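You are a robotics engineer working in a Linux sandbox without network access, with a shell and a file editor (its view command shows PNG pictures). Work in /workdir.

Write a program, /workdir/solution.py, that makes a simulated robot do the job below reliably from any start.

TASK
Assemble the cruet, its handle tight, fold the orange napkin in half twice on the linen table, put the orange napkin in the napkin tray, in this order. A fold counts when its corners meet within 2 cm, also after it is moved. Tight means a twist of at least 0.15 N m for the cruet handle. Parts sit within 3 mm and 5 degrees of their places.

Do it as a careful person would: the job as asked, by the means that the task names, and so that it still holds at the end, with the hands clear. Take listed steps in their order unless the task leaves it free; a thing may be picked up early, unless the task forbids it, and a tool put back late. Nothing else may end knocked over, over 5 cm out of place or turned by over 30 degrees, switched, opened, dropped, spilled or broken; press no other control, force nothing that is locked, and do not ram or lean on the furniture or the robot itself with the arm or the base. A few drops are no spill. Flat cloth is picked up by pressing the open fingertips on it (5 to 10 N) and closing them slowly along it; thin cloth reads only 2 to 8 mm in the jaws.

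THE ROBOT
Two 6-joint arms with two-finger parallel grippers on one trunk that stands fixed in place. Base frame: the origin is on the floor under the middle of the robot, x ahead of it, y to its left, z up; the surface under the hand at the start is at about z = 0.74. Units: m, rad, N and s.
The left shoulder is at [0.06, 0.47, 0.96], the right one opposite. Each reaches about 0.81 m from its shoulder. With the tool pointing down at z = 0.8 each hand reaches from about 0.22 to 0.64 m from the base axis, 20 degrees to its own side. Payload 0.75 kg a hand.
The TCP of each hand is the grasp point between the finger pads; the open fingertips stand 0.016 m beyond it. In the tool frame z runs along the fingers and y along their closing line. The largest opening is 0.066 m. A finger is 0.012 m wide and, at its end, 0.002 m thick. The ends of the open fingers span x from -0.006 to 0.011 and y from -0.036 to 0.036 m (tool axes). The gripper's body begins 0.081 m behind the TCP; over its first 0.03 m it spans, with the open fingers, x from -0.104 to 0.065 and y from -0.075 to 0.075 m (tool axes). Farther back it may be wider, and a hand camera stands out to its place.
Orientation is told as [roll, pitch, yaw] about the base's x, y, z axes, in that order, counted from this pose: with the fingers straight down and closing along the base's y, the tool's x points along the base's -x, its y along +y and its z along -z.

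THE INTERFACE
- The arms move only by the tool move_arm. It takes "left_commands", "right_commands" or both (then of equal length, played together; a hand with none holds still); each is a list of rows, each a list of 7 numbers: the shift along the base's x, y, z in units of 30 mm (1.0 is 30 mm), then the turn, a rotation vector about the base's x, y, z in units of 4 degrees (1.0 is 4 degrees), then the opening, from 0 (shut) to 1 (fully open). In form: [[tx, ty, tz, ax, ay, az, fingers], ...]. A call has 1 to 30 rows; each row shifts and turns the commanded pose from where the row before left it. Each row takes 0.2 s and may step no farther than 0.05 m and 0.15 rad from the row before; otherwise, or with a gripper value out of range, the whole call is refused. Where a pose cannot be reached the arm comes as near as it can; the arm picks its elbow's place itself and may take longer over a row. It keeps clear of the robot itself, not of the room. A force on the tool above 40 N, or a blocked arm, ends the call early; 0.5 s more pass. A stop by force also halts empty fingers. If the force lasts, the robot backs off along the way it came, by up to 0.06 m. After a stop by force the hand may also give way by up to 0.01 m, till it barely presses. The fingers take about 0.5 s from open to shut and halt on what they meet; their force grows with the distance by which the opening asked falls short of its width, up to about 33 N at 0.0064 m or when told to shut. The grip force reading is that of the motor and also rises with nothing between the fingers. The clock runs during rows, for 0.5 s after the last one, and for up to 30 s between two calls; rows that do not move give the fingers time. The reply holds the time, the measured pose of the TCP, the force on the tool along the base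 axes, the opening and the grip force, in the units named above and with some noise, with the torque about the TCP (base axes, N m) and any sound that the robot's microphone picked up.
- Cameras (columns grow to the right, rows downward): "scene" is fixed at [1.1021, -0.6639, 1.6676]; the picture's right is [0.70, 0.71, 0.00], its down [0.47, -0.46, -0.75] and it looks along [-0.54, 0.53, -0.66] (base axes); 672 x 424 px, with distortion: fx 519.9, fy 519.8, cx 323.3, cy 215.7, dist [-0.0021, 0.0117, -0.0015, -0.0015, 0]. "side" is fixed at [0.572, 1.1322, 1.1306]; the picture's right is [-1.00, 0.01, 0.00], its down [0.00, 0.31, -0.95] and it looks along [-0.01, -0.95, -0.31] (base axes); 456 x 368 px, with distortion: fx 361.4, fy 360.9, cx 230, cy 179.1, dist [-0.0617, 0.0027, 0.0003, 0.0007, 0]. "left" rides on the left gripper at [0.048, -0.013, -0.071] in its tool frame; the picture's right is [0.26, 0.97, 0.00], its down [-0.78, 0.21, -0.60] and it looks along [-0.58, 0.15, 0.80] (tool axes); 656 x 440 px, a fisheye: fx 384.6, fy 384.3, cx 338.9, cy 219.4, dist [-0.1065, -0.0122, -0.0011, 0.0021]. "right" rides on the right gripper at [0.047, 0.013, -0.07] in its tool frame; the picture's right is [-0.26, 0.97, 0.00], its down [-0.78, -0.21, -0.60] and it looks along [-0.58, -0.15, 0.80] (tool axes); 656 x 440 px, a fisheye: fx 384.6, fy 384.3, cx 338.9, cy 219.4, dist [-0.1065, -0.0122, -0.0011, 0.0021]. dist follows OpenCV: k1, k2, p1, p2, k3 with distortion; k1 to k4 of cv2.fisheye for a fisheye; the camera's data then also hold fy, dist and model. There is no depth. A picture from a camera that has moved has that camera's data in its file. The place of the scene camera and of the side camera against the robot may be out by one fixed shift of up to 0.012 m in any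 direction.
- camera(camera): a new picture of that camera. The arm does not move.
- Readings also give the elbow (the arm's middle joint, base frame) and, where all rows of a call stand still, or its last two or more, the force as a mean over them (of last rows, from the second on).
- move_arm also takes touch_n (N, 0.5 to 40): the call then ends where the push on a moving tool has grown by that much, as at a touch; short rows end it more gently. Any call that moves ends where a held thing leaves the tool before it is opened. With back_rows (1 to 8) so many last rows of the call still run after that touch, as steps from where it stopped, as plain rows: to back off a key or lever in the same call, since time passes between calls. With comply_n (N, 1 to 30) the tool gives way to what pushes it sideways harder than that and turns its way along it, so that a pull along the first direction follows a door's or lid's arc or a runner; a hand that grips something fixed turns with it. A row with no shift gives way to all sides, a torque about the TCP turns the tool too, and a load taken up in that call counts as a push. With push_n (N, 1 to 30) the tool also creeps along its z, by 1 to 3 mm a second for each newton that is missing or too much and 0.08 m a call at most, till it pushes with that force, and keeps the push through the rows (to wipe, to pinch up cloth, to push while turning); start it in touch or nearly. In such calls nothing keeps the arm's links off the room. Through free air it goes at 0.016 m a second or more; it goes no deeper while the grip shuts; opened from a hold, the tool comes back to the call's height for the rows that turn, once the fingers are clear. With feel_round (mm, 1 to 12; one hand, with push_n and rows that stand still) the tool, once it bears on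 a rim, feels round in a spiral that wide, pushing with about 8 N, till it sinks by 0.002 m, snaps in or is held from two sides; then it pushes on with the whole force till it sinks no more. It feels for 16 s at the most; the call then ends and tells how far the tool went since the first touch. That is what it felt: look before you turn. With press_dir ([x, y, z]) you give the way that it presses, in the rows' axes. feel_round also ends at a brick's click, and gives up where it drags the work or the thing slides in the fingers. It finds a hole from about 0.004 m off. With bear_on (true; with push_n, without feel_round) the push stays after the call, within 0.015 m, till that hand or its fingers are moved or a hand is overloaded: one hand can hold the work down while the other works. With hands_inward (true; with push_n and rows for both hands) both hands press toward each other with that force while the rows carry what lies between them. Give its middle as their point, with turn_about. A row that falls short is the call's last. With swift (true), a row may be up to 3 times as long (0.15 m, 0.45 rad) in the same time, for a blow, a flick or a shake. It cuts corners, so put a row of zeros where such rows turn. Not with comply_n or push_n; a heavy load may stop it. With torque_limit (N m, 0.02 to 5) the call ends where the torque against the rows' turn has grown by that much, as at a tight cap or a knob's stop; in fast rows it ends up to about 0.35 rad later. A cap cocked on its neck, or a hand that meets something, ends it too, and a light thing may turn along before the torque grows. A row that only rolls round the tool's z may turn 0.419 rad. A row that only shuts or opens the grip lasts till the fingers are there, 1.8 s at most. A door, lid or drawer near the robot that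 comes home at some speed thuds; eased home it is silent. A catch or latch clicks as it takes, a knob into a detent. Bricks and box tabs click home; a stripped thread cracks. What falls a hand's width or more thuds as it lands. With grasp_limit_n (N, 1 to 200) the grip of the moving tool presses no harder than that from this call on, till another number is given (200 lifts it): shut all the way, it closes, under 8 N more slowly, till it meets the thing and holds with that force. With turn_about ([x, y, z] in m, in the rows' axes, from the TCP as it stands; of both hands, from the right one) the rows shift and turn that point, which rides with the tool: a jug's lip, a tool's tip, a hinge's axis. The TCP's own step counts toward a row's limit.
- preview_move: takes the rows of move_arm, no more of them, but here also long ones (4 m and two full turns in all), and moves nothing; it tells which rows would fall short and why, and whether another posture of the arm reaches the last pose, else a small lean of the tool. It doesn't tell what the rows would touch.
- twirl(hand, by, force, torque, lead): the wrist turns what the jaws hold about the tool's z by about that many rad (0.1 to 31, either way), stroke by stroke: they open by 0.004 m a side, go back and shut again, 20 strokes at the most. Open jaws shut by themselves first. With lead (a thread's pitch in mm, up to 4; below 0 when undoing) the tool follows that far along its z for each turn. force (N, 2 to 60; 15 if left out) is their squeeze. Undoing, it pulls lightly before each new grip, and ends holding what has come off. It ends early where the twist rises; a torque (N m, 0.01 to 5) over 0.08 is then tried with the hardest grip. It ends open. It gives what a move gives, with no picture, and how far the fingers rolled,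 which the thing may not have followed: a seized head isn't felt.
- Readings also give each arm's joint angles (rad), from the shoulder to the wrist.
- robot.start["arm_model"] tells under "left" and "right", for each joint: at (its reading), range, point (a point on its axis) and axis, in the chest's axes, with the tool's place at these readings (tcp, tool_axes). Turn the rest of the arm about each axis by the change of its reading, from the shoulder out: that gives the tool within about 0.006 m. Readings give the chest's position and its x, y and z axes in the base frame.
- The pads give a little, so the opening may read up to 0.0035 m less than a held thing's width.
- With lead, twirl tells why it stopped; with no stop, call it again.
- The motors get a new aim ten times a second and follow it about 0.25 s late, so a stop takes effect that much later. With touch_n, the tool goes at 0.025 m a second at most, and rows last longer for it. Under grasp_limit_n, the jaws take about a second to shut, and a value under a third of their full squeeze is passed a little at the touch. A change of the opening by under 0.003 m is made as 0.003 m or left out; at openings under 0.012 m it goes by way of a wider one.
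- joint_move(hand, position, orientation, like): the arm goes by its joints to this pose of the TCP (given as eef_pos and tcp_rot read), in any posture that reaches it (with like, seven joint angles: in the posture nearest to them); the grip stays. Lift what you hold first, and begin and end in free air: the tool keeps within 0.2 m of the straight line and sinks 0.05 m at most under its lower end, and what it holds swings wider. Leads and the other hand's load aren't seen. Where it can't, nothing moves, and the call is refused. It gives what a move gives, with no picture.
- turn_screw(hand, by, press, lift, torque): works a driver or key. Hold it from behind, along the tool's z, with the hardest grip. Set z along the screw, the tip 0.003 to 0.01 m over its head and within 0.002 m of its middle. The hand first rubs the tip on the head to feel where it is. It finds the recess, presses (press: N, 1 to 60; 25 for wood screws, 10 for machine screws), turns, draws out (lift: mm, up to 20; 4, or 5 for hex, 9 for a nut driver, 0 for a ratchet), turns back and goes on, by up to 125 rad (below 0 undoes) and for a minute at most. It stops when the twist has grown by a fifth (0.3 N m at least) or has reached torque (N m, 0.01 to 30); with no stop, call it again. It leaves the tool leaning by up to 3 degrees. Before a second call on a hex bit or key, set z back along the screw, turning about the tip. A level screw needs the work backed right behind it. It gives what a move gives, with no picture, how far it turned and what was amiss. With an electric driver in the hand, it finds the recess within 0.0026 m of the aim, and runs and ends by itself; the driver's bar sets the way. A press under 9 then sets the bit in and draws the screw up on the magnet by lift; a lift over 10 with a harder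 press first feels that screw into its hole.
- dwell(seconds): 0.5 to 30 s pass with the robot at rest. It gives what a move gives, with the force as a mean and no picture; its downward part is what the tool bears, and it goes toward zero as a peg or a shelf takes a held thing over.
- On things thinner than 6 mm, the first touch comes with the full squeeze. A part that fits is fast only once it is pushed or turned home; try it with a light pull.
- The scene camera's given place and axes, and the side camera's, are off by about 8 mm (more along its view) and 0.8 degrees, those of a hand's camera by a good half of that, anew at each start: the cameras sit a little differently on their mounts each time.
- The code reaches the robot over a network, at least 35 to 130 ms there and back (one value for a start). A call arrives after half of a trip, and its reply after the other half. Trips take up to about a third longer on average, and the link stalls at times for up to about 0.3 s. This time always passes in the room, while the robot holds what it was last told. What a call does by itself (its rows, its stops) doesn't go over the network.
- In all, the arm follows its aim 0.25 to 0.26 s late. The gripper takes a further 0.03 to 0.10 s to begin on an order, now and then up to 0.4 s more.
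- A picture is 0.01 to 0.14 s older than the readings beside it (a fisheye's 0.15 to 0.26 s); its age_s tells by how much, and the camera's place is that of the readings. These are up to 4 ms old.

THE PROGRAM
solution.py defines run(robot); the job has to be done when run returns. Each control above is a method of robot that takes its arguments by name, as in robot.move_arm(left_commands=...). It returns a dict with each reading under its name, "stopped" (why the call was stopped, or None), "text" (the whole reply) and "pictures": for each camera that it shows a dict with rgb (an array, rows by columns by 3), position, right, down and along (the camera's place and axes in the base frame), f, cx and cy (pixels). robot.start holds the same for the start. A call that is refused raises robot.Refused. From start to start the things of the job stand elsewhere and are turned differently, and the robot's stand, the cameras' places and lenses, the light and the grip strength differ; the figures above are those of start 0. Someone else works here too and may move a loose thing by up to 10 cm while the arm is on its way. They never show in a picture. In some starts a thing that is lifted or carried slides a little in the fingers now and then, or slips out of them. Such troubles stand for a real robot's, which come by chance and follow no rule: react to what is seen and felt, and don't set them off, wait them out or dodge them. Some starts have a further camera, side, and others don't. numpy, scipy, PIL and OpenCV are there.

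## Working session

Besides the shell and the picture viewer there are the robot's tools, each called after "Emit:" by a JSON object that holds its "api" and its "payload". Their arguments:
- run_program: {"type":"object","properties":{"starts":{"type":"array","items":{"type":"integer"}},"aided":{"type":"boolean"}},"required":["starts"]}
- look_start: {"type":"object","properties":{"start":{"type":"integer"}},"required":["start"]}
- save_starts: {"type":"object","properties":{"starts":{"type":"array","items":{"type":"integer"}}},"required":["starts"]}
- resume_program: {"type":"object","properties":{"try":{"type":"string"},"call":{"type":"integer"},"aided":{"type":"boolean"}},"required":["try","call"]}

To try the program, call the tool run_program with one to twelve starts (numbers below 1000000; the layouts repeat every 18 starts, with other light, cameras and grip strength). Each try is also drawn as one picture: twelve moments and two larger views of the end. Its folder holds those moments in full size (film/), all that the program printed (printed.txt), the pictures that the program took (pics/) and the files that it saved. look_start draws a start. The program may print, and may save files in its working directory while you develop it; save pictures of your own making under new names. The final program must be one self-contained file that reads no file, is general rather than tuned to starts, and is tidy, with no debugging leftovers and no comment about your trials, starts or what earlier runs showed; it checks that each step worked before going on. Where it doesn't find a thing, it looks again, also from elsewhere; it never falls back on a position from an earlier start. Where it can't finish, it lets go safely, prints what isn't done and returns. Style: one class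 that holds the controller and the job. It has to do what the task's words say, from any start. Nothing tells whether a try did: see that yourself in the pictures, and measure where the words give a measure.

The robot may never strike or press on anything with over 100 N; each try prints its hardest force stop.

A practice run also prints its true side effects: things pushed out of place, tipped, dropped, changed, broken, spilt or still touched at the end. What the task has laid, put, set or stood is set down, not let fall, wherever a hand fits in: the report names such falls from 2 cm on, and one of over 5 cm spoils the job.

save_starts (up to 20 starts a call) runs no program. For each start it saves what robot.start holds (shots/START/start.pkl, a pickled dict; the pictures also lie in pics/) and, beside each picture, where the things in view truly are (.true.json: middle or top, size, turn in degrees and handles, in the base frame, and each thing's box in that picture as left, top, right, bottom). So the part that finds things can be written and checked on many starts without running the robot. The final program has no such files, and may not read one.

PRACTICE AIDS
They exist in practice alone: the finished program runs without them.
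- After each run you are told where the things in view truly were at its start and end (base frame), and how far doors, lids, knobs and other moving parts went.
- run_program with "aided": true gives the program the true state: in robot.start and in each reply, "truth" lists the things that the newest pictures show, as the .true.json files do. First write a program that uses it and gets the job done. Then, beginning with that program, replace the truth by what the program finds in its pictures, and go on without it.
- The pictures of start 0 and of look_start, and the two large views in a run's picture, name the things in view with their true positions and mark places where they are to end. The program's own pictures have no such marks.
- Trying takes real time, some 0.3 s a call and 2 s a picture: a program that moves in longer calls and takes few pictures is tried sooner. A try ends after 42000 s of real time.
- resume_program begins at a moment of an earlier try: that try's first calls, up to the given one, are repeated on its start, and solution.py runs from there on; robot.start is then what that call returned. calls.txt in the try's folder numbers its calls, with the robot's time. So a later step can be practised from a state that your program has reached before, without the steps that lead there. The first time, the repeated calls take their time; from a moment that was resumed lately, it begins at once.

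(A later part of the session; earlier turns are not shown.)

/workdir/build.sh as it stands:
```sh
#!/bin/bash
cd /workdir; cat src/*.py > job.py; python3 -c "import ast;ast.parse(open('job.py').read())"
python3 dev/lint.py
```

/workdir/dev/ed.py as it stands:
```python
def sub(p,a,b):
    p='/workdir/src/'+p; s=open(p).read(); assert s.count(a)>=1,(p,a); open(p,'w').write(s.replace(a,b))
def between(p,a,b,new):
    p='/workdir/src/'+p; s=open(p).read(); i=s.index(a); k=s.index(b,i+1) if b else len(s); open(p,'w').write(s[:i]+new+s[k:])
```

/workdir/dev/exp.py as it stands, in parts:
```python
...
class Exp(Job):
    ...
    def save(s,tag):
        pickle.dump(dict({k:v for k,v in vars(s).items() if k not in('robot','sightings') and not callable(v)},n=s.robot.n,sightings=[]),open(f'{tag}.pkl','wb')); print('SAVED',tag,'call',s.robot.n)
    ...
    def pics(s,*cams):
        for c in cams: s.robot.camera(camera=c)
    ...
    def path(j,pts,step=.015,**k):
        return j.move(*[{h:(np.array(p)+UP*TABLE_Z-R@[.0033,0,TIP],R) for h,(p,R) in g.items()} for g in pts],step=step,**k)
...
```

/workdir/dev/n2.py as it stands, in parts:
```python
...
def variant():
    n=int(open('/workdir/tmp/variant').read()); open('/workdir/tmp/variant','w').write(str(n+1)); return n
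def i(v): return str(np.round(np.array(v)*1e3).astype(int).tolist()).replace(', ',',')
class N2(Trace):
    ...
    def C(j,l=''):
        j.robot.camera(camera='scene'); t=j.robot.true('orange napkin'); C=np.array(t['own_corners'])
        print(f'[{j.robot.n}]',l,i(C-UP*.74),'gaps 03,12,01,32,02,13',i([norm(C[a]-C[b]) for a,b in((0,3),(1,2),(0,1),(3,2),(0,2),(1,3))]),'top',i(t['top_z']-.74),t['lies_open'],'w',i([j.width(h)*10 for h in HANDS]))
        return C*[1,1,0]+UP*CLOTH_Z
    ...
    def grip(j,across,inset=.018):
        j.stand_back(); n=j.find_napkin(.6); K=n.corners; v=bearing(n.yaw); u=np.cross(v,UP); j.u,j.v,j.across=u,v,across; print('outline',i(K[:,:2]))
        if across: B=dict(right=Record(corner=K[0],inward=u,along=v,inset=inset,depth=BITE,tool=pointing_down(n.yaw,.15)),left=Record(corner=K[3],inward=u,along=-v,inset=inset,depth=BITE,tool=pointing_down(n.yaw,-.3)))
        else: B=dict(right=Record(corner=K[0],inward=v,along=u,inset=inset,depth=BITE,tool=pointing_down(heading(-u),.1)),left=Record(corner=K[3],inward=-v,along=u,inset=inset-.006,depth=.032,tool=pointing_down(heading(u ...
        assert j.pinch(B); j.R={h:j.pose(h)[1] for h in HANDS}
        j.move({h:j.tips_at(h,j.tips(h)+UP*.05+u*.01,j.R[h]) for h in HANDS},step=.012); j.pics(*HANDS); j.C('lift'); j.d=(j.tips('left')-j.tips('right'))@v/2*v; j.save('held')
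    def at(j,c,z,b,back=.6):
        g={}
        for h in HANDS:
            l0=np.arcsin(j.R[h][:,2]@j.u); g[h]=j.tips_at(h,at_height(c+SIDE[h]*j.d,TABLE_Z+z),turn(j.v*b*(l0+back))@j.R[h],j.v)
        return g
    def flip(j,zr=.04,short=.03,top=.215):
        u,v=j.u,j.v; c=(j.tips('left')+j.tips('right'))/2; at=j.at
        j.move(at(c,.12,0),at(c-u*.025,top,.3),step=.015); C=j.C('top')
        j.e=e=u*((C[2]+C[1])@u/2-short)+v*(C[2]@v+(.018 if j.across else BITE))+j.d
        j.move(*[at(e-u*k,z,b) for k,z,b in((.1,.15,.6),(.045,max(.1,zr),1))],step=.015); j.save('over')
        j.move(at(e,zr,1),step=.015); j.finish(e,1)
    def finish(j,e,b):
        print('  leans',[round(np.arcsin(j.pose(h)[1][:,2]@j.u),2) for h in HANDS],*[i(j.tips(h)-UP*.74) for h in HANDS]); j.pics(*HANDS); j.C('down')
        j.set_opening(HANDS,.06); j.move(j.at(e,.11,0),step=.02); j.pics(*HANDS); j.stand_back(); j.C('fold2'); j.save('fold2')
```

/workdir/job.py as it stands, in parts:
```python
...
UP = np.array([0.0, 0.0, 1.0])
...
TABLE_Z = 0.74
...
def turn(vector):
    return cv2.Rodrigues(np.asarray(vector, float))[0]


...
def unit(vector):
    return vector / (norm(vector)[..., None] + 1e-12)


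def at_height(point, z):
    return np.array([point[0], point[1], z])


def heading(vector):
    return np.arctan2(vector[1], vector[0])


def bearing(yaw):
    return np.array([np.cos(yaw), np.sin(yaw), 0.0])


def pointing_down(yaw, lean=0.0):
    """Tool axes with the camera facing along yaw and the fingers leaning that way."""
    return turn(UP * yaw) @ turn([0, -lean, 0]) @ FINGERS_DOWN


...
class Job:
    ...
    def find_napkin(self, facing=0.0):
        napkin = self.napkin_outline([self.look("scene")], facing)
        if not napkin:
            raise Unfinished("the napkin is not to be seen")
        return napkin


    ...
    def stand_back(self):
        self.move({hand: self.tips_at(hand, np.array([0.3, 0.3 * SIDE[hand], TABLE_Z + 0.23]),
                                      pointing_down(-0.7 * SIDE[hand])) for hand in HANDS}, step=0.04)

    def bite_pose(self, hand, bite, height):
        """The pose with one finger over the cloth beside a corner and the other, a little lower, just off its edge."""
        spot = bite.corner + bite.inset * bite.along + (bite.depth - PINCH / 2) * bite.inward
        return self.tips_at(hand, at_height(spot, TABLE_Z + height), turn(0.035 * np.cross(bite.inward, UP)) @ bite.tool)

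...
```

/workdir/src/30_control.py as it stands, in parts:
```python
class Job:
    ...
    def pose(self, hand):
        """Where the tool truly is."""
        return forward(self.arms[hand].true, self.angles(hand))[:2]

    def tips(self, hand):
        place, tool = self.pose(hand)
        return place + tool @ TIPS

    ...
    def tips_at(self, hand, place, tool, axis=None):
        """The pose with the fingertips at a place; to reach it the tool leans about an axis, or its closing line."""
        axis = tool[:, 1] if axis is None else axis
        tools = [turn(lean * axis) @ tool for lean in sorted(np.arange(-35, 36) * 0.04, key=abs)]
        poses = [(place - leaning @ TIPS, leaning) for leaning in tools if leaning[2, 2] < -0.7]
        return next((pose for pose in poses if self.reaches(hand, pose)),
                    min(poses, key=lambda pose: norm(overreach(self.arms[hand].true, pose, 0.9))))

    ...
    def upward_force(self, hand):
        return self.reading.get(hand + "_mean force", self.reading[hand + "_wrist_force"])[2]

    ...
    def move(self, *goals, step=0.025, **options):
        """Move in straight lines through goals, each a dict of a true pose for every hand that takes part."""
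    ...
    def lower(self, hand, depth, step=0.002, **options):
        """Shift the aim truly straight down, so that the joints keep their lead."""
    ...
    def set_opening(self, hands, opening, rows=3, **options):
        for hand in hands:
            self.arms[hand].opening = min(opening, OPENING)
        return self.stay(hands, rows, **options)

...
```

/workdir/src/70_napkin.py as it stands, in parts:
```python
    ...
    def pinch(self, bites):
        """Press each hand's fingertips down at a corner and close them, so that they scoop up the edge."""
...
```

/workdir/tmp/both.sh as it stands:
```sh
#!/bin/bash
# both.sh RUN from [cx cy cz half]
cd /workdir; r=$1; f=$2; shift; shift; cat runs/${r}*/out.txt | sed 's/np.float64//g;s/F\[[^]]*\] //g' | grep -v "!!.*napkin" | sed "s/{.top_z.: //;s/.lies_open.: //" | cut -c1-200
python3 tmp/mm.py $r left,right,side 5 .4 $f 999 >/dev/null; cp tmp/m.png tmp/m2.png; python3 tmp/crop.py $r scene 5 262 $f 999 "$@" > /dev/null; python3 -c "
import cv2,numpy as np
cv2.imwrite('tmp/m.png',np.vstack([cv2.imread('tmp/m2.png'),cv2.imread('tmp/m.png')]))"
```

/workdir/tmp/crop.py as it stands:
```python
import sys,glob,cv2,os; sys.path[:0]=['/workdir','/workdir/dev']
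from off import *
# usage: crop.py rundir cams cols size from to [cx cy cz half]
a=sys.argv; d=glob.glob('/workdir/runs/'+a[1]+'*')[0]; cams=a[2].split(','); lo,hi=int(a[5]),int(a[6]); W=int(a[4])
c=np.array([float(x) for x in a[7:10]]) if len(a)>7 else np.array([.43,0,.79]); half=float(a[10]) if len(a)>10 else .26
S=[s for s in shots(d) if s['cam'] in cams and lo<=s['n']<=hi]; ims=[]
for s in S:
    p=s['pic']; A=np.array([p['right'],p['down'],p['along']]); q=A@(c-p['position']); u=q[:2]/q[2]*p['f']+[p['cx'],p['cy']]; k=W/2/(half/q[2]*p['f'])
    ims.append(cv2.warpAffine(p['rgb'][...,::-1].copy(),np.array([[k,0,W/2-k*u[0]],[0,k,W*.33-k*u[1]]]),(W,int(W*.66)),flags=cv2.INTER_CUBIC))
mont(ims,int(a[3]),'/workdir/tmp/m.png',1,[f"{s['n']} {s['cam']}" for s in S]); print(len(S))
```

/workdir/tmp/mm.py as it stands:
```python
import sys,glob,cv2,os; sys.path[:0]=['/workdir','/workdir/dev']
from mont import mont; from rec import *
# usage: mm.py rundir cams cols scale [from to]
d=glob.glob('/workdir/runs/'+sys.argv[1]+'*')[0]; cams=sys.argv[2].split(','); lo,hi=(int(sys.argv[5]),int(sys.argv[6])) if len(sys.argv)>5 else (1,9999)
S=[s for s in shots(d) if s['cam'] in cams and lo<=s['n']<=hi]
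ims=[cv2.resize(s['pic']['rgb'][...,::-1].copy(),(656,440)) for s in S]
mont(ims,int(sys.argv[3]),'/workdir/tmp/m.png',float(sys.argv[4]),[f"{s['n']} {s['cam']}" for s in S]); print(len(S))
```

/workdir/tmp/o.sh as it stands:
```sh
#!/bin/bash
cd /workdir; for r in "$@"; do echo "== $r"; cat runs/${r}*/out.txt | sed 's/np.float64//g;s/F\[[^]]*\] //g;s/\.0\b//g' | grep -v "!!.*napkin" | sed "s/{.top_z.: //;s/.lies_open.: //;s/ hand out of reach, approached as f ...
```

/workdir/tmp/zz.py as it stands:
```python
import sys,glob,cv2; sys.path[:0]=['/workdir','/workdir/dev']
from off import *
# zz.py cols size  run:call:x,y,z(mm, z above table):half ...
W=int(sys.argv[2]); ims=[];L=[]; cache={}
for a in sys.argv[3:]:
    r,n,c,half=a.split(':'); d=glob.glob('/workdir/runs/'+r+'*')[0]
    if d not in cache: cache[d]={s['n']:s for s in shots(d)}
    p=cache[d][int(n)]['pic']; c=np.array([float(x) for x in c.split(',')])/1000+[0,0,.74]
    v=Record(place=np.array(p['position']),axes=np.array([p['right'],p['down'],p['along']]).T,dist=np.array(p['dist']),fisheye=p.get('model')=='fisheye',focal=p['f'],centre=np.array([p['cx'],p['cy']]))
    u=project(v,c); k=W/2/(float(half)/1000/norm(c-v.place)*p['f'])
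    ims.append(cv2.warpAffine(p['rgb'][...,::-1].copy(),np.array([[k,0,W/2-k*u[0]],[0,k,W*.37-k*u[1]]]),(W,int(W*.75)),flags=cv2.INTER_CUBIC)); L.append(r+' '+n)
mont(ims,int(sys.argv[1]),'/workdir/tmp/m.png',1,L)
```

View /workdir/tmp/m.png

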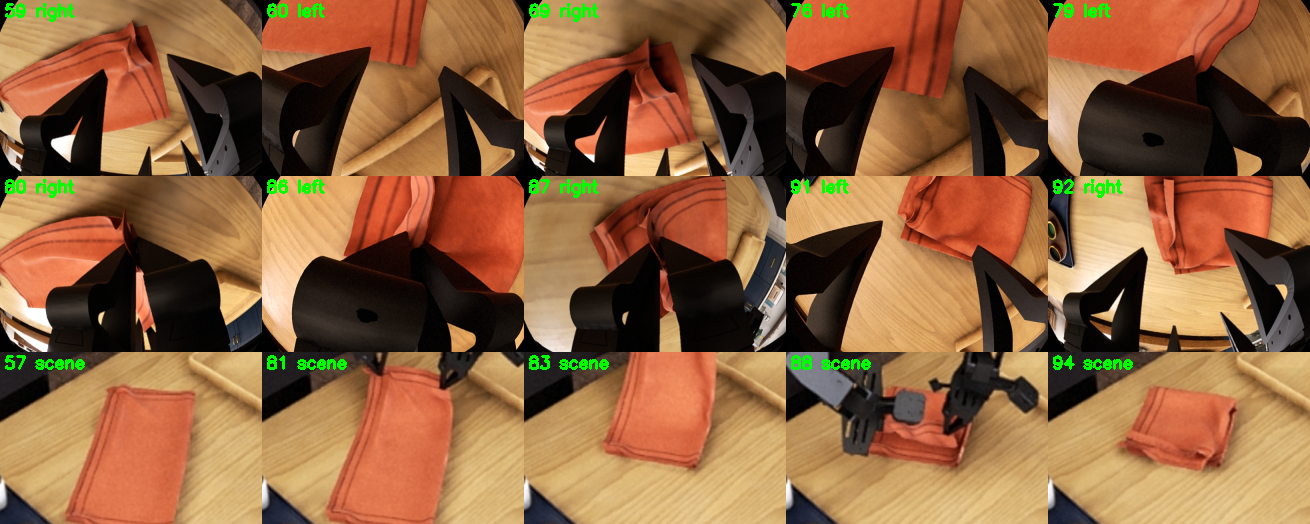

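```bash
cd /workdir
cat >> dev/n2.py <<'EOF'
    def slay(j,zr=.02,path=((.02,.3),(.06,.255),(.18,.165)),hang=.36):
        u,v=j.u,j.v; c=(j.tips('left')+j.tips('right'))/2; at=j.at
        j.move(at(c+u*.02,.12,0),at(c+u*.02,hang,0),step=.015); C=j.C('hang'); j.pics('side'); j.save('hang')
        for x,z in path: j.move(at(c+u*x,z,0),step=.015); C=j.C('lay')
        e=u*((C[2]+C[1])@u/2+(BITE if j.across else .018))+v*(C[2]@v+(.018 if j.across else BITE))+j.d
        j.move(*[at(e+u*b,z,0) for b,z in((.09,.13),(.045,.09),(0,zr))],step=.015); j.finish(e,0)
EOF
echo 0 > tmp/variant
cat > solution.py <<'EOF'
import sys; sys.path[:0]=['/workdir/dev']
from n2 import *
def run(robot):
    if variant()==0: j=N2(robot,'042_start0/held'); j.slay()
    else: j=N2(robot,'042_start0/over'); j.move(j.at(j.e-j.u*.025,.1,1),step=.015); j.finish(j.e,1)
EOF
cat > tmp/two.sh <<'EOF'
#!/bin/bash
# two.sh run:from ... -> stacked montage (hand cams + scene crops) 
cd /workdir; rm -f tmp/s_*.png; k=0
for a in "$@"; do r=${a%:*}; tmp/both.sh $r ${a#*:} ${AT:-.43 -.05 .78 .22} >/dev/null; cp tmp/m.png tmp/s_$k.png; k=$((k+1)); done
python3 -c "
import cv2,numpy as np,glob
cv2.imwrite('tmp/m.png',np.vstack([cv2.imread(f) for f in sorted(glob.glob('tmp/s_*.png'))]))"
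EOF
chmod +x tmp/two.sh
```

```text
(no output)
```

Emit:
{"api": "resume_program", "payload": {"try": "042_start0", "call": 81, "aided": true}}

```text
start 0: the program ran to its end; ended at 122 s after 19 calls; force stops 0; side effects: none; picture: runs/043_start0/film.png
truly, at the start (base frame, m): salt pot middle [0.355, -0.272, 0.775], turned -90.0 degrees; pepper pot middle [0.355, -0.342, 0.775], turned -90.0 degrees; oregano pot middle [0.433, -0.45, 0.775], turned -90.0 degrees; mustard pot middle [0.352, -0.418, 0.775], turned -90.0 degrees; cruet column middle [0.5, -0.45, 0.771], turned -90.0 degrees; cruet handle middle [0.55, -0.42, 0.764], turned -90.0 degrees; orange napkin middle [0.452, 0.001, 0.741], its own corners [[0.273, 0.178, 0.741], [0.278, -0.178, 0.741], [0.629, -0.172, 0.741], [0.625, 0.174, 0.741]], 98% lying open; linen table top [0.545, -0.02, 0.74], turned -90.0 degrees; napkin tray top [0.445, 0.32, 0.745], turned -90.0 degrees; cruet tray middle [0.445, -0.36, 0.746], turned -90.0 degrees; cruet stand middle [0.489, -0.324, 0.783], turned -90.0 degrees; napkin tray middle [0.445, 0.32, 0.755], turned -90.0 degrees
truly, at the end (base frame, m): salt pot middle [0.355, -0.272, 0.775], turned -90.0 degrees; pepper pot middle [0.355, -0.342, 0.775], turned -90.0 degrees; oregano pot middle [0.433, -0.45, 0.775], turned -90.0 degrees; mustard pot middle [0.352, -0.418, 0.775], turned -90.0 degrees; cruet column middle [0.5, -0.45, 0.771], turned -90.0 degrees; cruet handle middle [0.55, -0.42, 0.764], turned -90.0 degrees; orange napkin middle [0.404, 0.0, 0.752], its own corners [[0.32, -0.013, 0.755], [0.314, -0.009, 0.741], [0.307, 0.017, 0.741], [0.336, 0.001, 0.75]], 19% lying open; linen table top [0.545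, -0.02, 0.74], turned -90.0 degrees; napkin tray top [0.445, 0.32, 0.745], turned -90.0 degrees; napkin tray middle [0.445, 0.32, 0.755], turned -90.0 degrees; cruet tray middle [0.445, -0.36, 0.746], turned -90.0 degrees; cruet stand middle [0.489, -0.324, 0.783], turned -90.0 degrees
```

Emit:
{"api": "resume_program", "payload": {"try": "042_start0", "call": 84, "aided": true}}

```text
start 0: the program ran to its end; ended at 114 s after 10 calls; force stops 0; side effects: none; picture: runs/044_start0/film.png
truly, at the start (base frame, m): salt pot middle [0.355, -0.272, 0.775], turned -90.0 degrees; pepper pot middle [0.355, -0.342, 0.775], turned -90.0 degrees; oregano pot middle [0.433, -0.45, 0.775], turned -90.0 degrees; mustard pot middle [0.352, -0.418, 0.775], turned -90.0 degrees; cruet column middle [0.5, -0.45, 0.771], turned -90.0 degrees; cruet handle middle [0.55, -0.42, 0.764], turned -90.0 degrees; orange napkin middle [0.452, 0.001, 0.741], its own corners [[0.273, 0.178, 0.741], [0.278, -0.178, 0.741], [0.629, -0.172, 0.741], [0.625, 0.174, 0.741]], 98% lying open; linen table top [0.545, -0.02, 0.74], turned -90.0 degrees; napkin tray top [0.445, 0.32, 0.745], turned -90.0 degrees; cruet tray middle [0.445, -0.36, 0.746], turned -90.0 degrees; cruet stand middle [0.489, -0.324, 0.783], turned -90.0 degrees; napkin tray middle [0.445, 0.32, 0.755], turned -90.0 degrees
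truly, at the end (base frame, m): salt pot middle [0.355, -0.272, 0.775], turned -90.0 degrees; pepper pot middle [0.355, -0.342, 0.775], turned -90.0 degrees; oregano pot middle [0.433, -0.45, 0.775], turned -90.0 degrees; mustard pot middle [0.352, -0.418, 0.775], turned -90.0 degrees; cruet column middle [0.5, -0.45, 0.771], turned -90.0 degrees; cruet handle middle [0.55, -0.42, 0.764], turned -90.0 degrees; orange napkin middle [0.383, 0.011, 0.746], its own corners [[0.311, -0.035, 0.755], [0.354, -0.096, 0.741], [0.36, -0.1, 0.741], [0.316, -0.022, 0.745]], 23% lying open; linen table top [0.545, -0.02, 0.74], turned -90.0 degrees; napkin tray top [0.445, 0.32, 0.745], turned -90.0 degrees; napkin tray middle [0.445, 0.32, 0.755], turned -90.0 degrees; cruet tray middle [0.445, -0.36, 0.746], turned -90.0 degrees; cruet stand middle [0.489, -0.324, 0.783], turned -90.0 degrees
```

```bash
cd /workdir; tmp/o.sh 043 044; tmp/two.sh 043_start0:81 044_start0:84
```

```text
== 043
[83] hang [[284,9,369],[293,6,49],[297,9,29],[297,23,357]] gaps 03,12,01,32,02,13 [23,21,320,328,340,308] top 387 0.07 w [18,21]
SAVED hang call 84
[86] lay [[282,10,305],[315,-9,1],[308,18,1],[297,20,291]] gaps 03,12,01,32,02,13 [23,28,306,290,305,292] top 322 0.09 w [18,21]
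[88] lay [[305,-20,266],[314,-9,1],[307,17,1],[320,-12,253]] gaps 03,12,01,32,02,13 [21,27,265,254,268,252] top 284 0.09 w [18,21]
[90] lay [[374,-119,175],[314,-9,1],[307,17,1],[390,-111,162]] gaps 03,12,01,32,02,13 [22,27,214,222,231,205] top 189 0.2 w [18,21]
  leans [(0.05), (0.01)] [442,51,15] [350,-8,19]
[94] down [[324,-26,29],[314,-9,1],[307,17,0],[340,-18,17]] gaps 03,12,01,32,02,13 [22,27,34,51,55,32] top 44 0.18 w [18,21]
[100] fold2 [[320,-13,15],[314,-9,1],[307,17,1],[336,1,10]] gaps 03,12,01,32,02,13 [22,27,16,34,36,26] top 44 0.19 w [603,600]
SAVED fold2 call 100
== 044
  leans [(0.01), (-0.6)] [434,20,100] [337,-36,100]
[88] down [[315,-61,110],[354,-96,1],[360,-100,1],[326,-46,99]] gaps 03,12,01,32,02,13 [22,7,121,117,124,114] top 129 0.24 w [18,21]
[94] fold2 [[311,-35,15],[354,-96,1],[360,-100,1],[316,-22,5]] gaps 03,12,01,32,02,13 [17,7,76,90,83,83] top 49 0.23 w [603,600]
SAVED fold2 call 94
```

View /workdir/tmp/m.png

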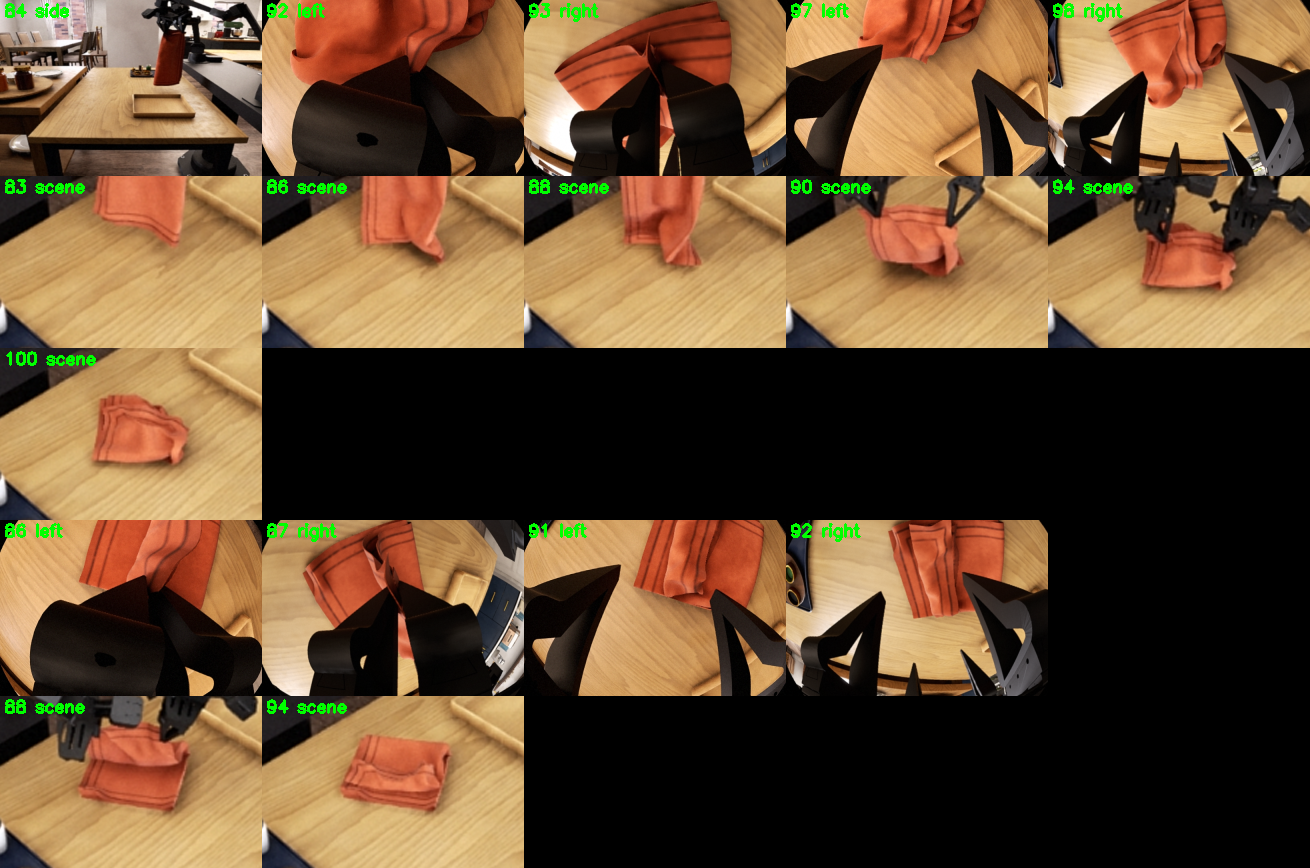

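```bash
cd /workdir
cat >> dev/n2.py <<'EOF'
    def sweep(j,z=.012,b=0,far=.075,short=.0):
        e=j.e-j.u*short; u=j.u
        j.move(j.at(e-u*.01,.04,b),j.at(e,z+.004,b),step=.012); j.pics(*HANDS); j.C('down')
        j.set_opening(HANDS,.05); j.pics(*HANDS); j.C('open')
        j.move(j.at(e+u*.04,z,b),step=.008); j.pics(*HANDS); print('  tips',*[i(j.tips(h)-UP*.74) for h in HANDS]); j.C('half')
        j.move(j.at(e+u*far,z,b),step=.008); j.pics(*HANDS); j.C('swept')
        j.move(j.at(e+u*far,.06,0),j.at(e+u*.02,.11,0),step=.02); j.pics(*HANDS); j.stand_back(); j.C('fold2'); j.save('fold2')
EOF
cat > solution.py <<'EOF'
import sys; sys.path[:0]=['/workdir/dev']
from n2 import *
def run(robot):
    j=N2(robot,'042_start0/over'); j.sweep()
EOF
```

```text
(no output)
```

Emit:
{"api": "resume_program", "payload": {"try": "042_start0", "call": 84, "aided": true}}

```text
start 0: the program ran to its end; ended at 121 s after 21 calls; force stops 0; side effects: none; picture: runs/045_start0/film.png
truly, at the start (base frame, m): salt pot middle [0.355, -0.272, 0.775], turned -90.0 degrees; pepper pot middle [0.355, -0.342, 0.775], turned -90.0 degrees; oregano pot middle [0.433, -0.45, 0.775], turned -90.0 degrees; mustard pot middle [0.352, -0.418, 0.775], turned -90.0 degrees; cruet column middle [0.5, -0.45, 0.771], turned -90.0 degrees; cruet handle middle [0.55, -0.42, 0.764], turned -90.0 degrees; orange napkin middle [0.452, 0.001, 0.741], its own corners [[0.273, 0.178, 0.741], [0.278, -0.178, 0.741], [0.629, -0.172, 0.741], [0.625, 0.174, 0.741]], 98% lying open; linen table top [0.545, -0.02, 0.74], turned -90.0 degrees; napkin tray top [0.445, 0.32, 0.745], turned -90.0 degrees; cruet tray middle [0.445, -0.36, 0.746], turned -90.0 degrees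; cruet stand middle [0.489, -0.324, 0.783], turned -90.0 degrees; napkin tray middle [0.445, 0.32, 0.755], turned -90.0 degrees
truly, at the end (base frame, m): salt pot middle [0.355, -0.272, 0.775], turned -90.0 degrees; pepper pot middle [0.355, -0.342, 0.775], turned -90.0 degrees; oregano pot middle [0.433, -0.45, 0.775], turned -90.0 degrees; mustard pot middle [0.352, -0.418, 0.775], turned -90.0 degrees; cruet column middle [0.5, -0.45, 0.771], turned -90.0 degrees; cruet handle middle [0.55, -0.42, 0.764], turned -90.0 degrees; orange napkin middle [0.396, 0.0, 0.745], its own corners [[0.35, -0.115, 0.747], [0.356, -0.109, 0.741], [0.362, -0.107, 0.741], [0.353, -0.081, 0.764]], 26% lying open; linen table top [0.545, -0.02, 0.74], turned -90.0 degrees; napkin tray top [0.445, 0.32, 0.745], turned -90.0 degrees; napkin tray middle [0.445, 0.32, 0.755], turned -90.0 degrees; cruet tray middle [0.445, -0.36, 0.746], turned -90.0 degrees; cruet stand middle [0.489, -0.324, 0.783], turned -90.0 degrees
```

```bash
cd /workdir; tmp/o.sh 045; tmp/two.sh 045_start0:84
```

```text
== 045
[88] down [[325,-76,27],[354,-96,1],[360,-100,1],[340,-67,14]] gaps 03,12,01,32,02,13 [22,7,44,41,50,35] top 46 0.25 w [18,21]
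[92] open [[341,-98,25],[354,-96,1],[360,-100,1],[335,-62,14]] gaps 03,12,01,32,02,13 [38,7,27,47,31,41] top 43 0.25 w [504,498]
  tips [472,-31,11] [376,-88,12]
[96] half [[350,-106,11],[354,-97,1],[360,-100,1],[350,-72,7]] gaps 03,12,01,32,02,13 [34,7,14,30,15,26] top 28 0.25 w [504,498]
[100] swept [[351,-116,8],[356,-108,1],[362,-107,1],[354,-81,26]] gaps 03,12,01,32,02,13 [39,6,12,37,16,37] top 28 0.26 w [499,498]
[105] fold2 [[350,-115,7],[356,-109,1],[362,-107,1],[353,-81,24]] gaps 03,12,01,32,02,13 [38,6,10,36,16,36] top 28 0.26 w [504,498]
SAVED fold2 call 105
```

View /workdir/tmp/m.png

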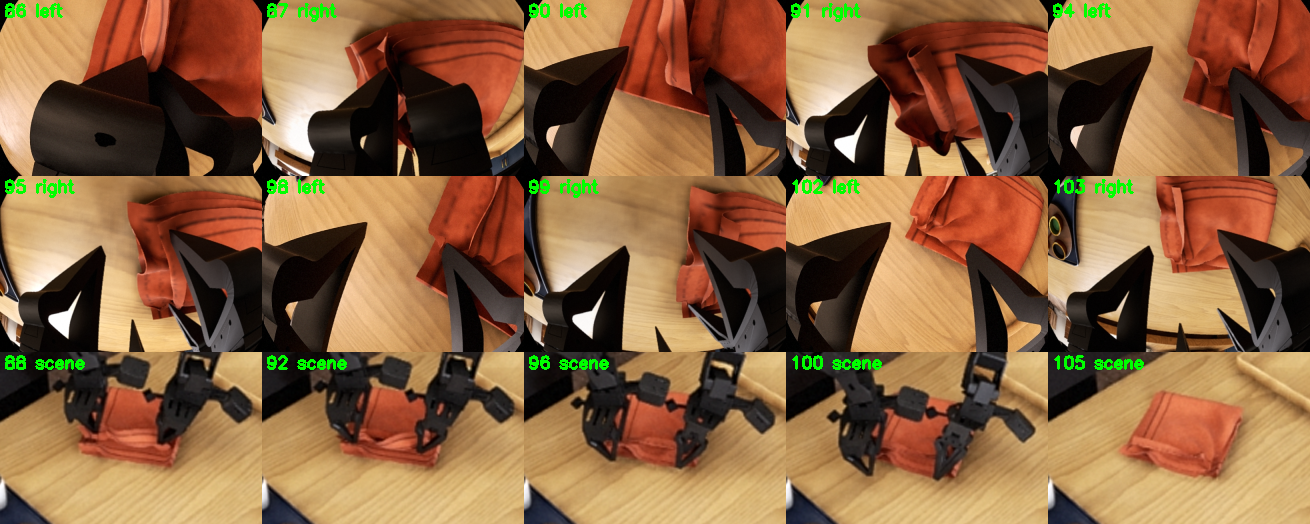

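```bash
cd /workdir; python3 tmp/zz.py 3 440 045:87:370,-60,15:70 045:91:370,-60,15:70 045:95:380,-70,15:70 045:99:390,-70,15:70 045:103:400,-50,10:110 045:102:420,-30,10:110
```

```text
(no output)
```

View /workdir/tmp/m.png

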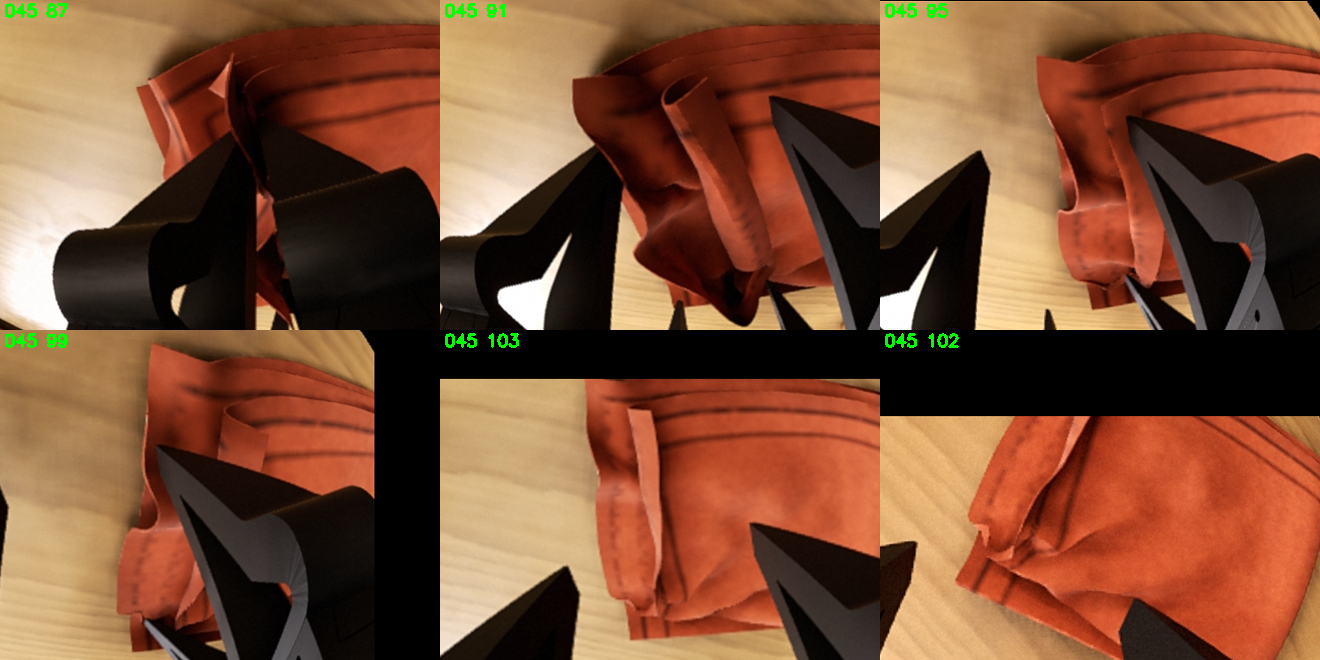

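```bash
cd /workdir
cat >> dev/n2.py <<'EOF'
    def flatten(j):
        j.stand_back(); n=j.find_napkin(.6); K=n.corners; v=bearing(n.yaw); u=np.cross(v,UP)
        B={h:Record(corner=K[k],inward=v,along=u*SIDE[h],inset=.024,depth=.056,tool=pointing_down(heading(u*SIDE[h]))) for k,h in enumerate(HANDS)}; j.B=B
        for h in HANDS: j.arms[h].opening=PINCH
        j.move(*[{h:j.bite_pose(h,B[h],z) for h in HANDS} for z in(.13,.05)],step=.035); j.pics(*HANDS)
        j.move({h:j.bite_pose(h,B[h],-.002) for h in HANDS},step=.01); j.pics(*HANDS); print('F',[j.upward_force(h) for h in HANDS])
        j.move({h:j.bite_pose(h,B[h],.1) for h in HANDS},step=.02); j.C('flat'); j.save('flat')
EOF
cat > solution.py <<'EOF'
import sys; sys.path[:0]=['/workdir/dev']
from n2 import *
def run(robot):
    j=N2(robot,'037_start0/fold1'); j.flatten(); j.grip(0,.014); j.flip(zr=.035,short=.015)
EOF
```

```text
(no output)
```

Emit:
{"api": "resume_program", "payload": {"try": "037_start0", "call": 55, "aided": true}}

```text
start 0: the program ran to its end; ended at 134 s after 52 calls; force stops 0; side effects: none; picture: runs/046_start0/film.png
truly, at the start (base frame, m): salt pot middle [0.355, -0.272, 0.775], turned -90.0 degrees; pepper pot middle [0.355, -0.342, 0.775], turned -90.0 degrees; oregano pot middle [0.433, -0.45, 0.775], turned -90.0 degrees; mustard pot middle [0.352, -0.418, 0.775], turned -90.0 degrees; cruet column middle [0.5, -0.45, 0.771], turned -90.0 degrees; cruet handle middle [0.55, -0.42, 0.764], turned -90.0 degrees; orange napkin middle [0.452, 0.001, 0.741], its own corners [[0.273, 0.178, 0.741], [0.278, -0.178, 0.741], [0.629, -0.172, 0.741], [0.625, 0.174, 0.741]], 98% lying open; linen table top [0.545, -0.02, 0.74], turned -90.0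 degrees; napkin tray top [0.445, 0.32, 0.745], turned -90.0 degrees; cruet tray middle [0.445, -0.36, 0.746], turned -90.0 degrees; cruet stand middle [0.489, -0.324, 0.783], turned -90.0 degrees; napkin tray middle [0.445, 0.32, 0.755], turned -90.0 degrees
truly, at the end (base frame, m): salt pot middle [0.355, -0.272, 0.775], turned -90.0 degrees; pepper pot middle [0.355, -0.342, 0.775], turned -90.0 degrees; oregano pot middle [0.433, -0.45, 0.775], turned -90.0 degrees; mustard pot middle [0.352, -0.418, 0.775], turned -90.0 degrees; cruet column middle [0.5, -0.45, 0.771], turned -90.0 degrees; cruet handle middle [0.55, -0.42, 0.764], turned -90.0 degrees; orange napkin middle [0.398, 0.012, 0.747], its own corners [[0.345, -0.062, 0.746], [0.344, -0.096, 0.741], [0.355, -0.093, 0.741], [0.423, 0.115, 0.758]], 27% lying open; linen table top [0.545, -0.02, 0.74], turned -90.0 degrees; napkin tray top [0.445, 0.32, 0.745], turned -90.0 degrees; napkin tray middle [0.445, 0.32, 0.755], turned -90.0 degrees; cruet tray middle [0.445, -0.36, 0.746], turned -90.0 degrees; cruet stand middle [0.489, -0.324, 0.783], turned -90.0 degrees
```

```bash
cd /workdir; tmp/o.sh 046; tmp/two.sh 046_start0:55
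```

```text
== 046
F [7.1, 11.7]
[65] flat [[264,45,1],[458,-212,2],[457,-217,1],[265,61,1]] gaps 03,12,01,32,02,13 [16,5,322,338,325,334] top 19 0.49 w [458,462]
SAVED flat call 65
outline [[260,54],[454,-214],[594,-124],[388,158]]
  pressed r[12,41,2] stall [0,2,9] 10.9
  pressed l[13,32,2] stall [3,-4,5] 11.7
  pinch True r seen[-2,5] shut[1,42] w0.0019 F9.15 l seen[1,-3] shut[15,32] w0.0019 F0.02
[94] lift [[309,68,47],[450,-214,1],[456,-215,1],[275,86,1]] gaps 03,12,01,32,02,13 [60,6,319,351,322,347] top 65 0.45 w [19,19]
SAVED held call 94
[96] top [[300,88,216],[343,-94,1],[355,-93,1],[393,161,71]] gaps 03,12,01,32,02,13 [187,12,285,266,286,269] top 228 0.3 w [19,19]
SAVED over call 97
  leans [(0.12), (-0.6)] [443,-9,33] [371,-51,33]
[101] down [[377,-57,28],[343,-94,1],[355,-93,1],[423,113,19]] gaps 03,12,01,32,02,13 [176,12,57,218,50,223] top 40 0.26 w [19,19]
[107] fold2 [[345,-62,6],[344,-96,1],[355,-93,1],[423,115,18]] gaps 03,12,01,32,02,13 [194,11,34,219,33,226] top 45 0.27 w [602,602]
SAVED fold2 call 107
```

View /workdir/tmp/m.png

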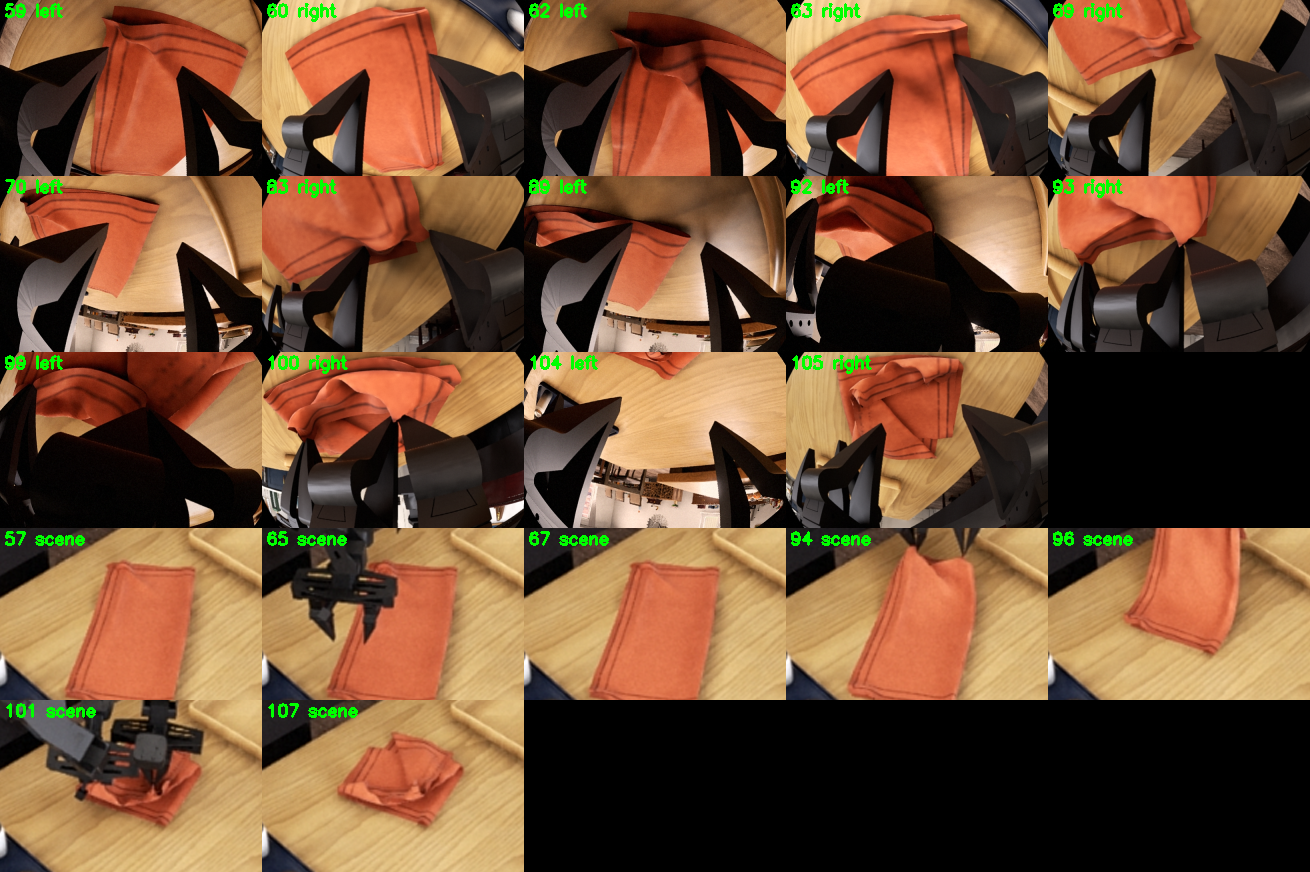

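```bash
cd /workdir
python3 - <<'EOF'
import sys; sys.path[:0]=['/workdir/dev']
from ed import *
between('70_napkin.py','        (place, tool), free = self.pose','    def pinch(self','''        place, tool = self.pose(hand)
        depth = 0.012
        for _ in range(4):
            self.lower(hand, depth, step=0.004)
            place = place - depth * UP
            depth = 0.0045 - (self.pose(hand)[0] - place)[2]
            if depth < 0.0008:
                break
        return place, tool

''')
EOF
./build.sh
cat >> dev/n2.py <<'EOF'
    def spine(j):
        h='left'; n=j.find_napkin(.6); K=n.corners; v=bearing(n.yaw); u=np.cross(v,UP); print('outline',i(K[:,:2]))
        B=Record(corner=(K[0]+K[3])/2,inward=u,along=v,inset=0,depth=.036,tool=pointing_down(n.yaw))
        import job; cc=job.cloth_corner; job.cloth_corner=lambda view,near,*a:near
        assert j.pinch({h:B}); job.cloth_corner=cc; j.pics(h); j.C('shut'); j.save('held'); p=j.tips(h)
        def go(x,y,z,yaw): j.move({h:j.tips_at(h,np.array([x,y,TABLE_Z+z]),pointing_down(yaw))},step=.012); j.pics(h); j.C()
        go(p[0],p[1],.02,n.yaw); go(.445,.13,.03,0); go(.445,.2,.085,0); j.pics('side'); go(.445,.29,.075,0); go(.445,.37,.02,0)
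        j.set_opening([h],.05); j.pics(h); go(.445,.35,.15,0)
    def stack(j):
        h='left'; n=j.find_napkin(.6); K=n.corners; v=bearing(n.yaw); u=np.cross(v,UP)
        B=Record(corner=K[1],inward=v,along=-u,inset=.03,depth=.04,tool=pointing_down(heading(u)))
        assert j.pinch({h:B}); j.pics(h); j.C('shut'); j.save('held'); p=j.tips(h); R=j.pose(h)[1]; d=unit(v-u)
        def go(p,z,yaw=0): j.move({h:j.tips_at(h,at_height(p,TABLE_Z+z),turn(UP*yaw)@R)},step=.015); j.pics(h); j.C()
        go(p,.05); go(p+d*.08,.28); j.pics('side'); c=np.array([.445,.32,0]); e=unit(np.array([1.,1,0])); y=-n.yaw
        go(c+e*.11,.27,y); go(c+e*.1,.2,y); go(c-e*.0,.11,y); go(c-e*.08,.025,y)
        j.set_opening([h],.05); j.pics(h); go(c-e*.05,.15,y)
EOF
echo 0 > tmp/variant
cat > solution.py <<'EOF'
import sys; sys.path[:0]=['/workdir/dev']
from n2 import *
def run(robot):
    j=N2(robot,'045_start0/fold2'); j.stack() if variant() else j.spine()
EOF
```

```text
(no output)
```

Emit:
{"api": "resume_program", "payload": {"try": "045_start0", "call": 105, "aided": true}}

```text
start 0: the program ran to its end; ended at 153 s after 33 calls; force stops 0; side effects: none; picture: runs/047_start0/film.png
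truly, at the start (base frame, m): salt pot middle [0.355, -0.272, 0.775], turned -90.0 degrees; pepper pot middle [0.355, -0.342, 0.775], turned -90.0 degrees; oregano pot middle [0.433, -0.45, 0.775], turned -90.0 degrees; mustard pot middle [0.352, -0.418, 0.775], turned -90.0 degrees; cruet column middle [0.5, -0.45, 0.771], turned -90.0 degrees; cruet handle middle [0.55, -0.42, 0.764], turned -90.0 degrees; orange napkin middle [0.452, 0.001, 0.741], its own corners [[0.273, 0.178, 0.741], [0.278, -0.178, 0.741], [0.629, -0.172, 0.741], [0.625, 0.174, 0.741]], 98% lying open; linen table top [0.545, -0.02, 0.74], turned -90.0 degrees; napkin tray top [0.445, 0.32, 0.745], turned -90.0 degrees; cruet tray middle [0.445, -0.36, 0.746], turned -90.0 degrees; cruet stand middle [0.489, -0.324, 0.783], turned -90.0 degrees; napkin tray middle [0.445, 0.32, 0.755], turned -90.0 degrees
truly, at the end (base frame, m): salt pot middle [0.355, -0.272, 0.775], turned -90.0 degrees; pepper pot middle [0.355, -0.342, 0.775], turned -90.0 degrees; oregano pot middle [0.433, -0.45, 0.775], turned -90.0 degrees; mustard pot middle [0.352, -0.418, 0.775], turned -90.0 degrees; cruet column middle [0.5, -0.45, 0.771], turned -90.0 degrees; cruet handle middle [0.55, -0.42, 0.764], turned -90.0 degrees; orange napkin middle [0.45, 0.298, 0.749], its own corners [[0.35, 0.22, 0.751], [0.362, 0.215, 0.746], [0.369, 0.213, 0.746], [0.371, 0.24, 0.765]], 26% lying open; linen table top [0.545, -0.02, 0.74], turned -90.0 degrees; napkin tray top [0.445, 0.32, 0.745], turned -90.0 degrees; napkin tray middle [0.445, 0.32, 0.755], turned -90.0 degrees; cruet tray middle [0.445, -0.36, 0.746], turned -90.0 degrees; cruet stand middle [0.489, -0.324, 0.783], turned -90.0 degrees
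```

Emit:
{"api": "resume_program", "payload": {"try": "045_start0", "call": 105, "aided": true}}

```text
start 0: the program ran to its end; ended at 163 s after 37 calls; force stops 0; side effects: none; picture: runs/048_start0/film.png
truly, at the start (base frame, m): salt pot middle [0.355, -0.272, 0.775], turned -90.0 degrees; pepper pot middle [0.355, -0.342, 0.775], turned -90.0 degrees; oregano pot middle [0.433, -0.45, 0.775], turned -90.0 degrees; mustard pot middle [0.352, -0.418, 0.775], turned -90.0 degrees; cruet column middle [0.5, -0.45, 0.771], turned -90.0 degrees; cruet handle middle [0.55, -0.42, 0.764], turned -90.0 degrees; orange napkin middle [0.452, 0.001, 0.741], its own corners [[0.273, 0.178, 0.741], [0.278, -0.178, 0.741], [0.629, -0.172, 0.741], [0.625, 0.174, 0.741]], 98% lying open; linen table top [0.545, -0.02, 0.74], turned -90.0 degrees; napkin tray top [0.445, 0.32, 0.745], turned -90.0 degrees; cruet tray middle [0.445, -0.36, 0.746], turned -90.0 degrees; cruet stand middle [0.489, -0.324, 0.783], turned -90.0 degrees; napkin tray middle [0.445, 0.32, 0.755], turned -90.0 degrees
truly, at the end (base frame, m): salt pot middle [0.355, -0.272, 0.775], turned -90.0 degrees; pepper pot middle [0.355, -0.342, 0.775], turned -90.0 degrees; oregano pot middle [0.433, -0.45, 0.775], turned -90.0 degrees; mustard pot middle [0.352, -0.418, 0.775], turned -90.0 degrees; cruet column middle [0.5, -0.45, 0.771], turned -90.0 degrees; cruet handle middle [0.55, -0.42, 0.764], turned -90.0 degrees; orange napkin middle [0.459, 0.319, 0.755], its own corners [[0.364, 0.244, 0.764], [0.361, 0.24, 0.746], [0.345, 0.352, 0.746], [0.38, 0.267, 0.766]], 26% lying open; linen table top [0.545, -0.02, 0.74], turned -90.0 degrees; napkin tray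 top [0.445, 0.32, 0.745], turned -90.0 degrees; napkin tray middle [0.445, 0.32, 0.755], turned -90.0 degrees; cruet tray middle [0.445, -0.36, 0.746], turned -90.0 degrees; cruet stand middle [0.489, -0.324, 0.783], turned -90.0 degrees
```

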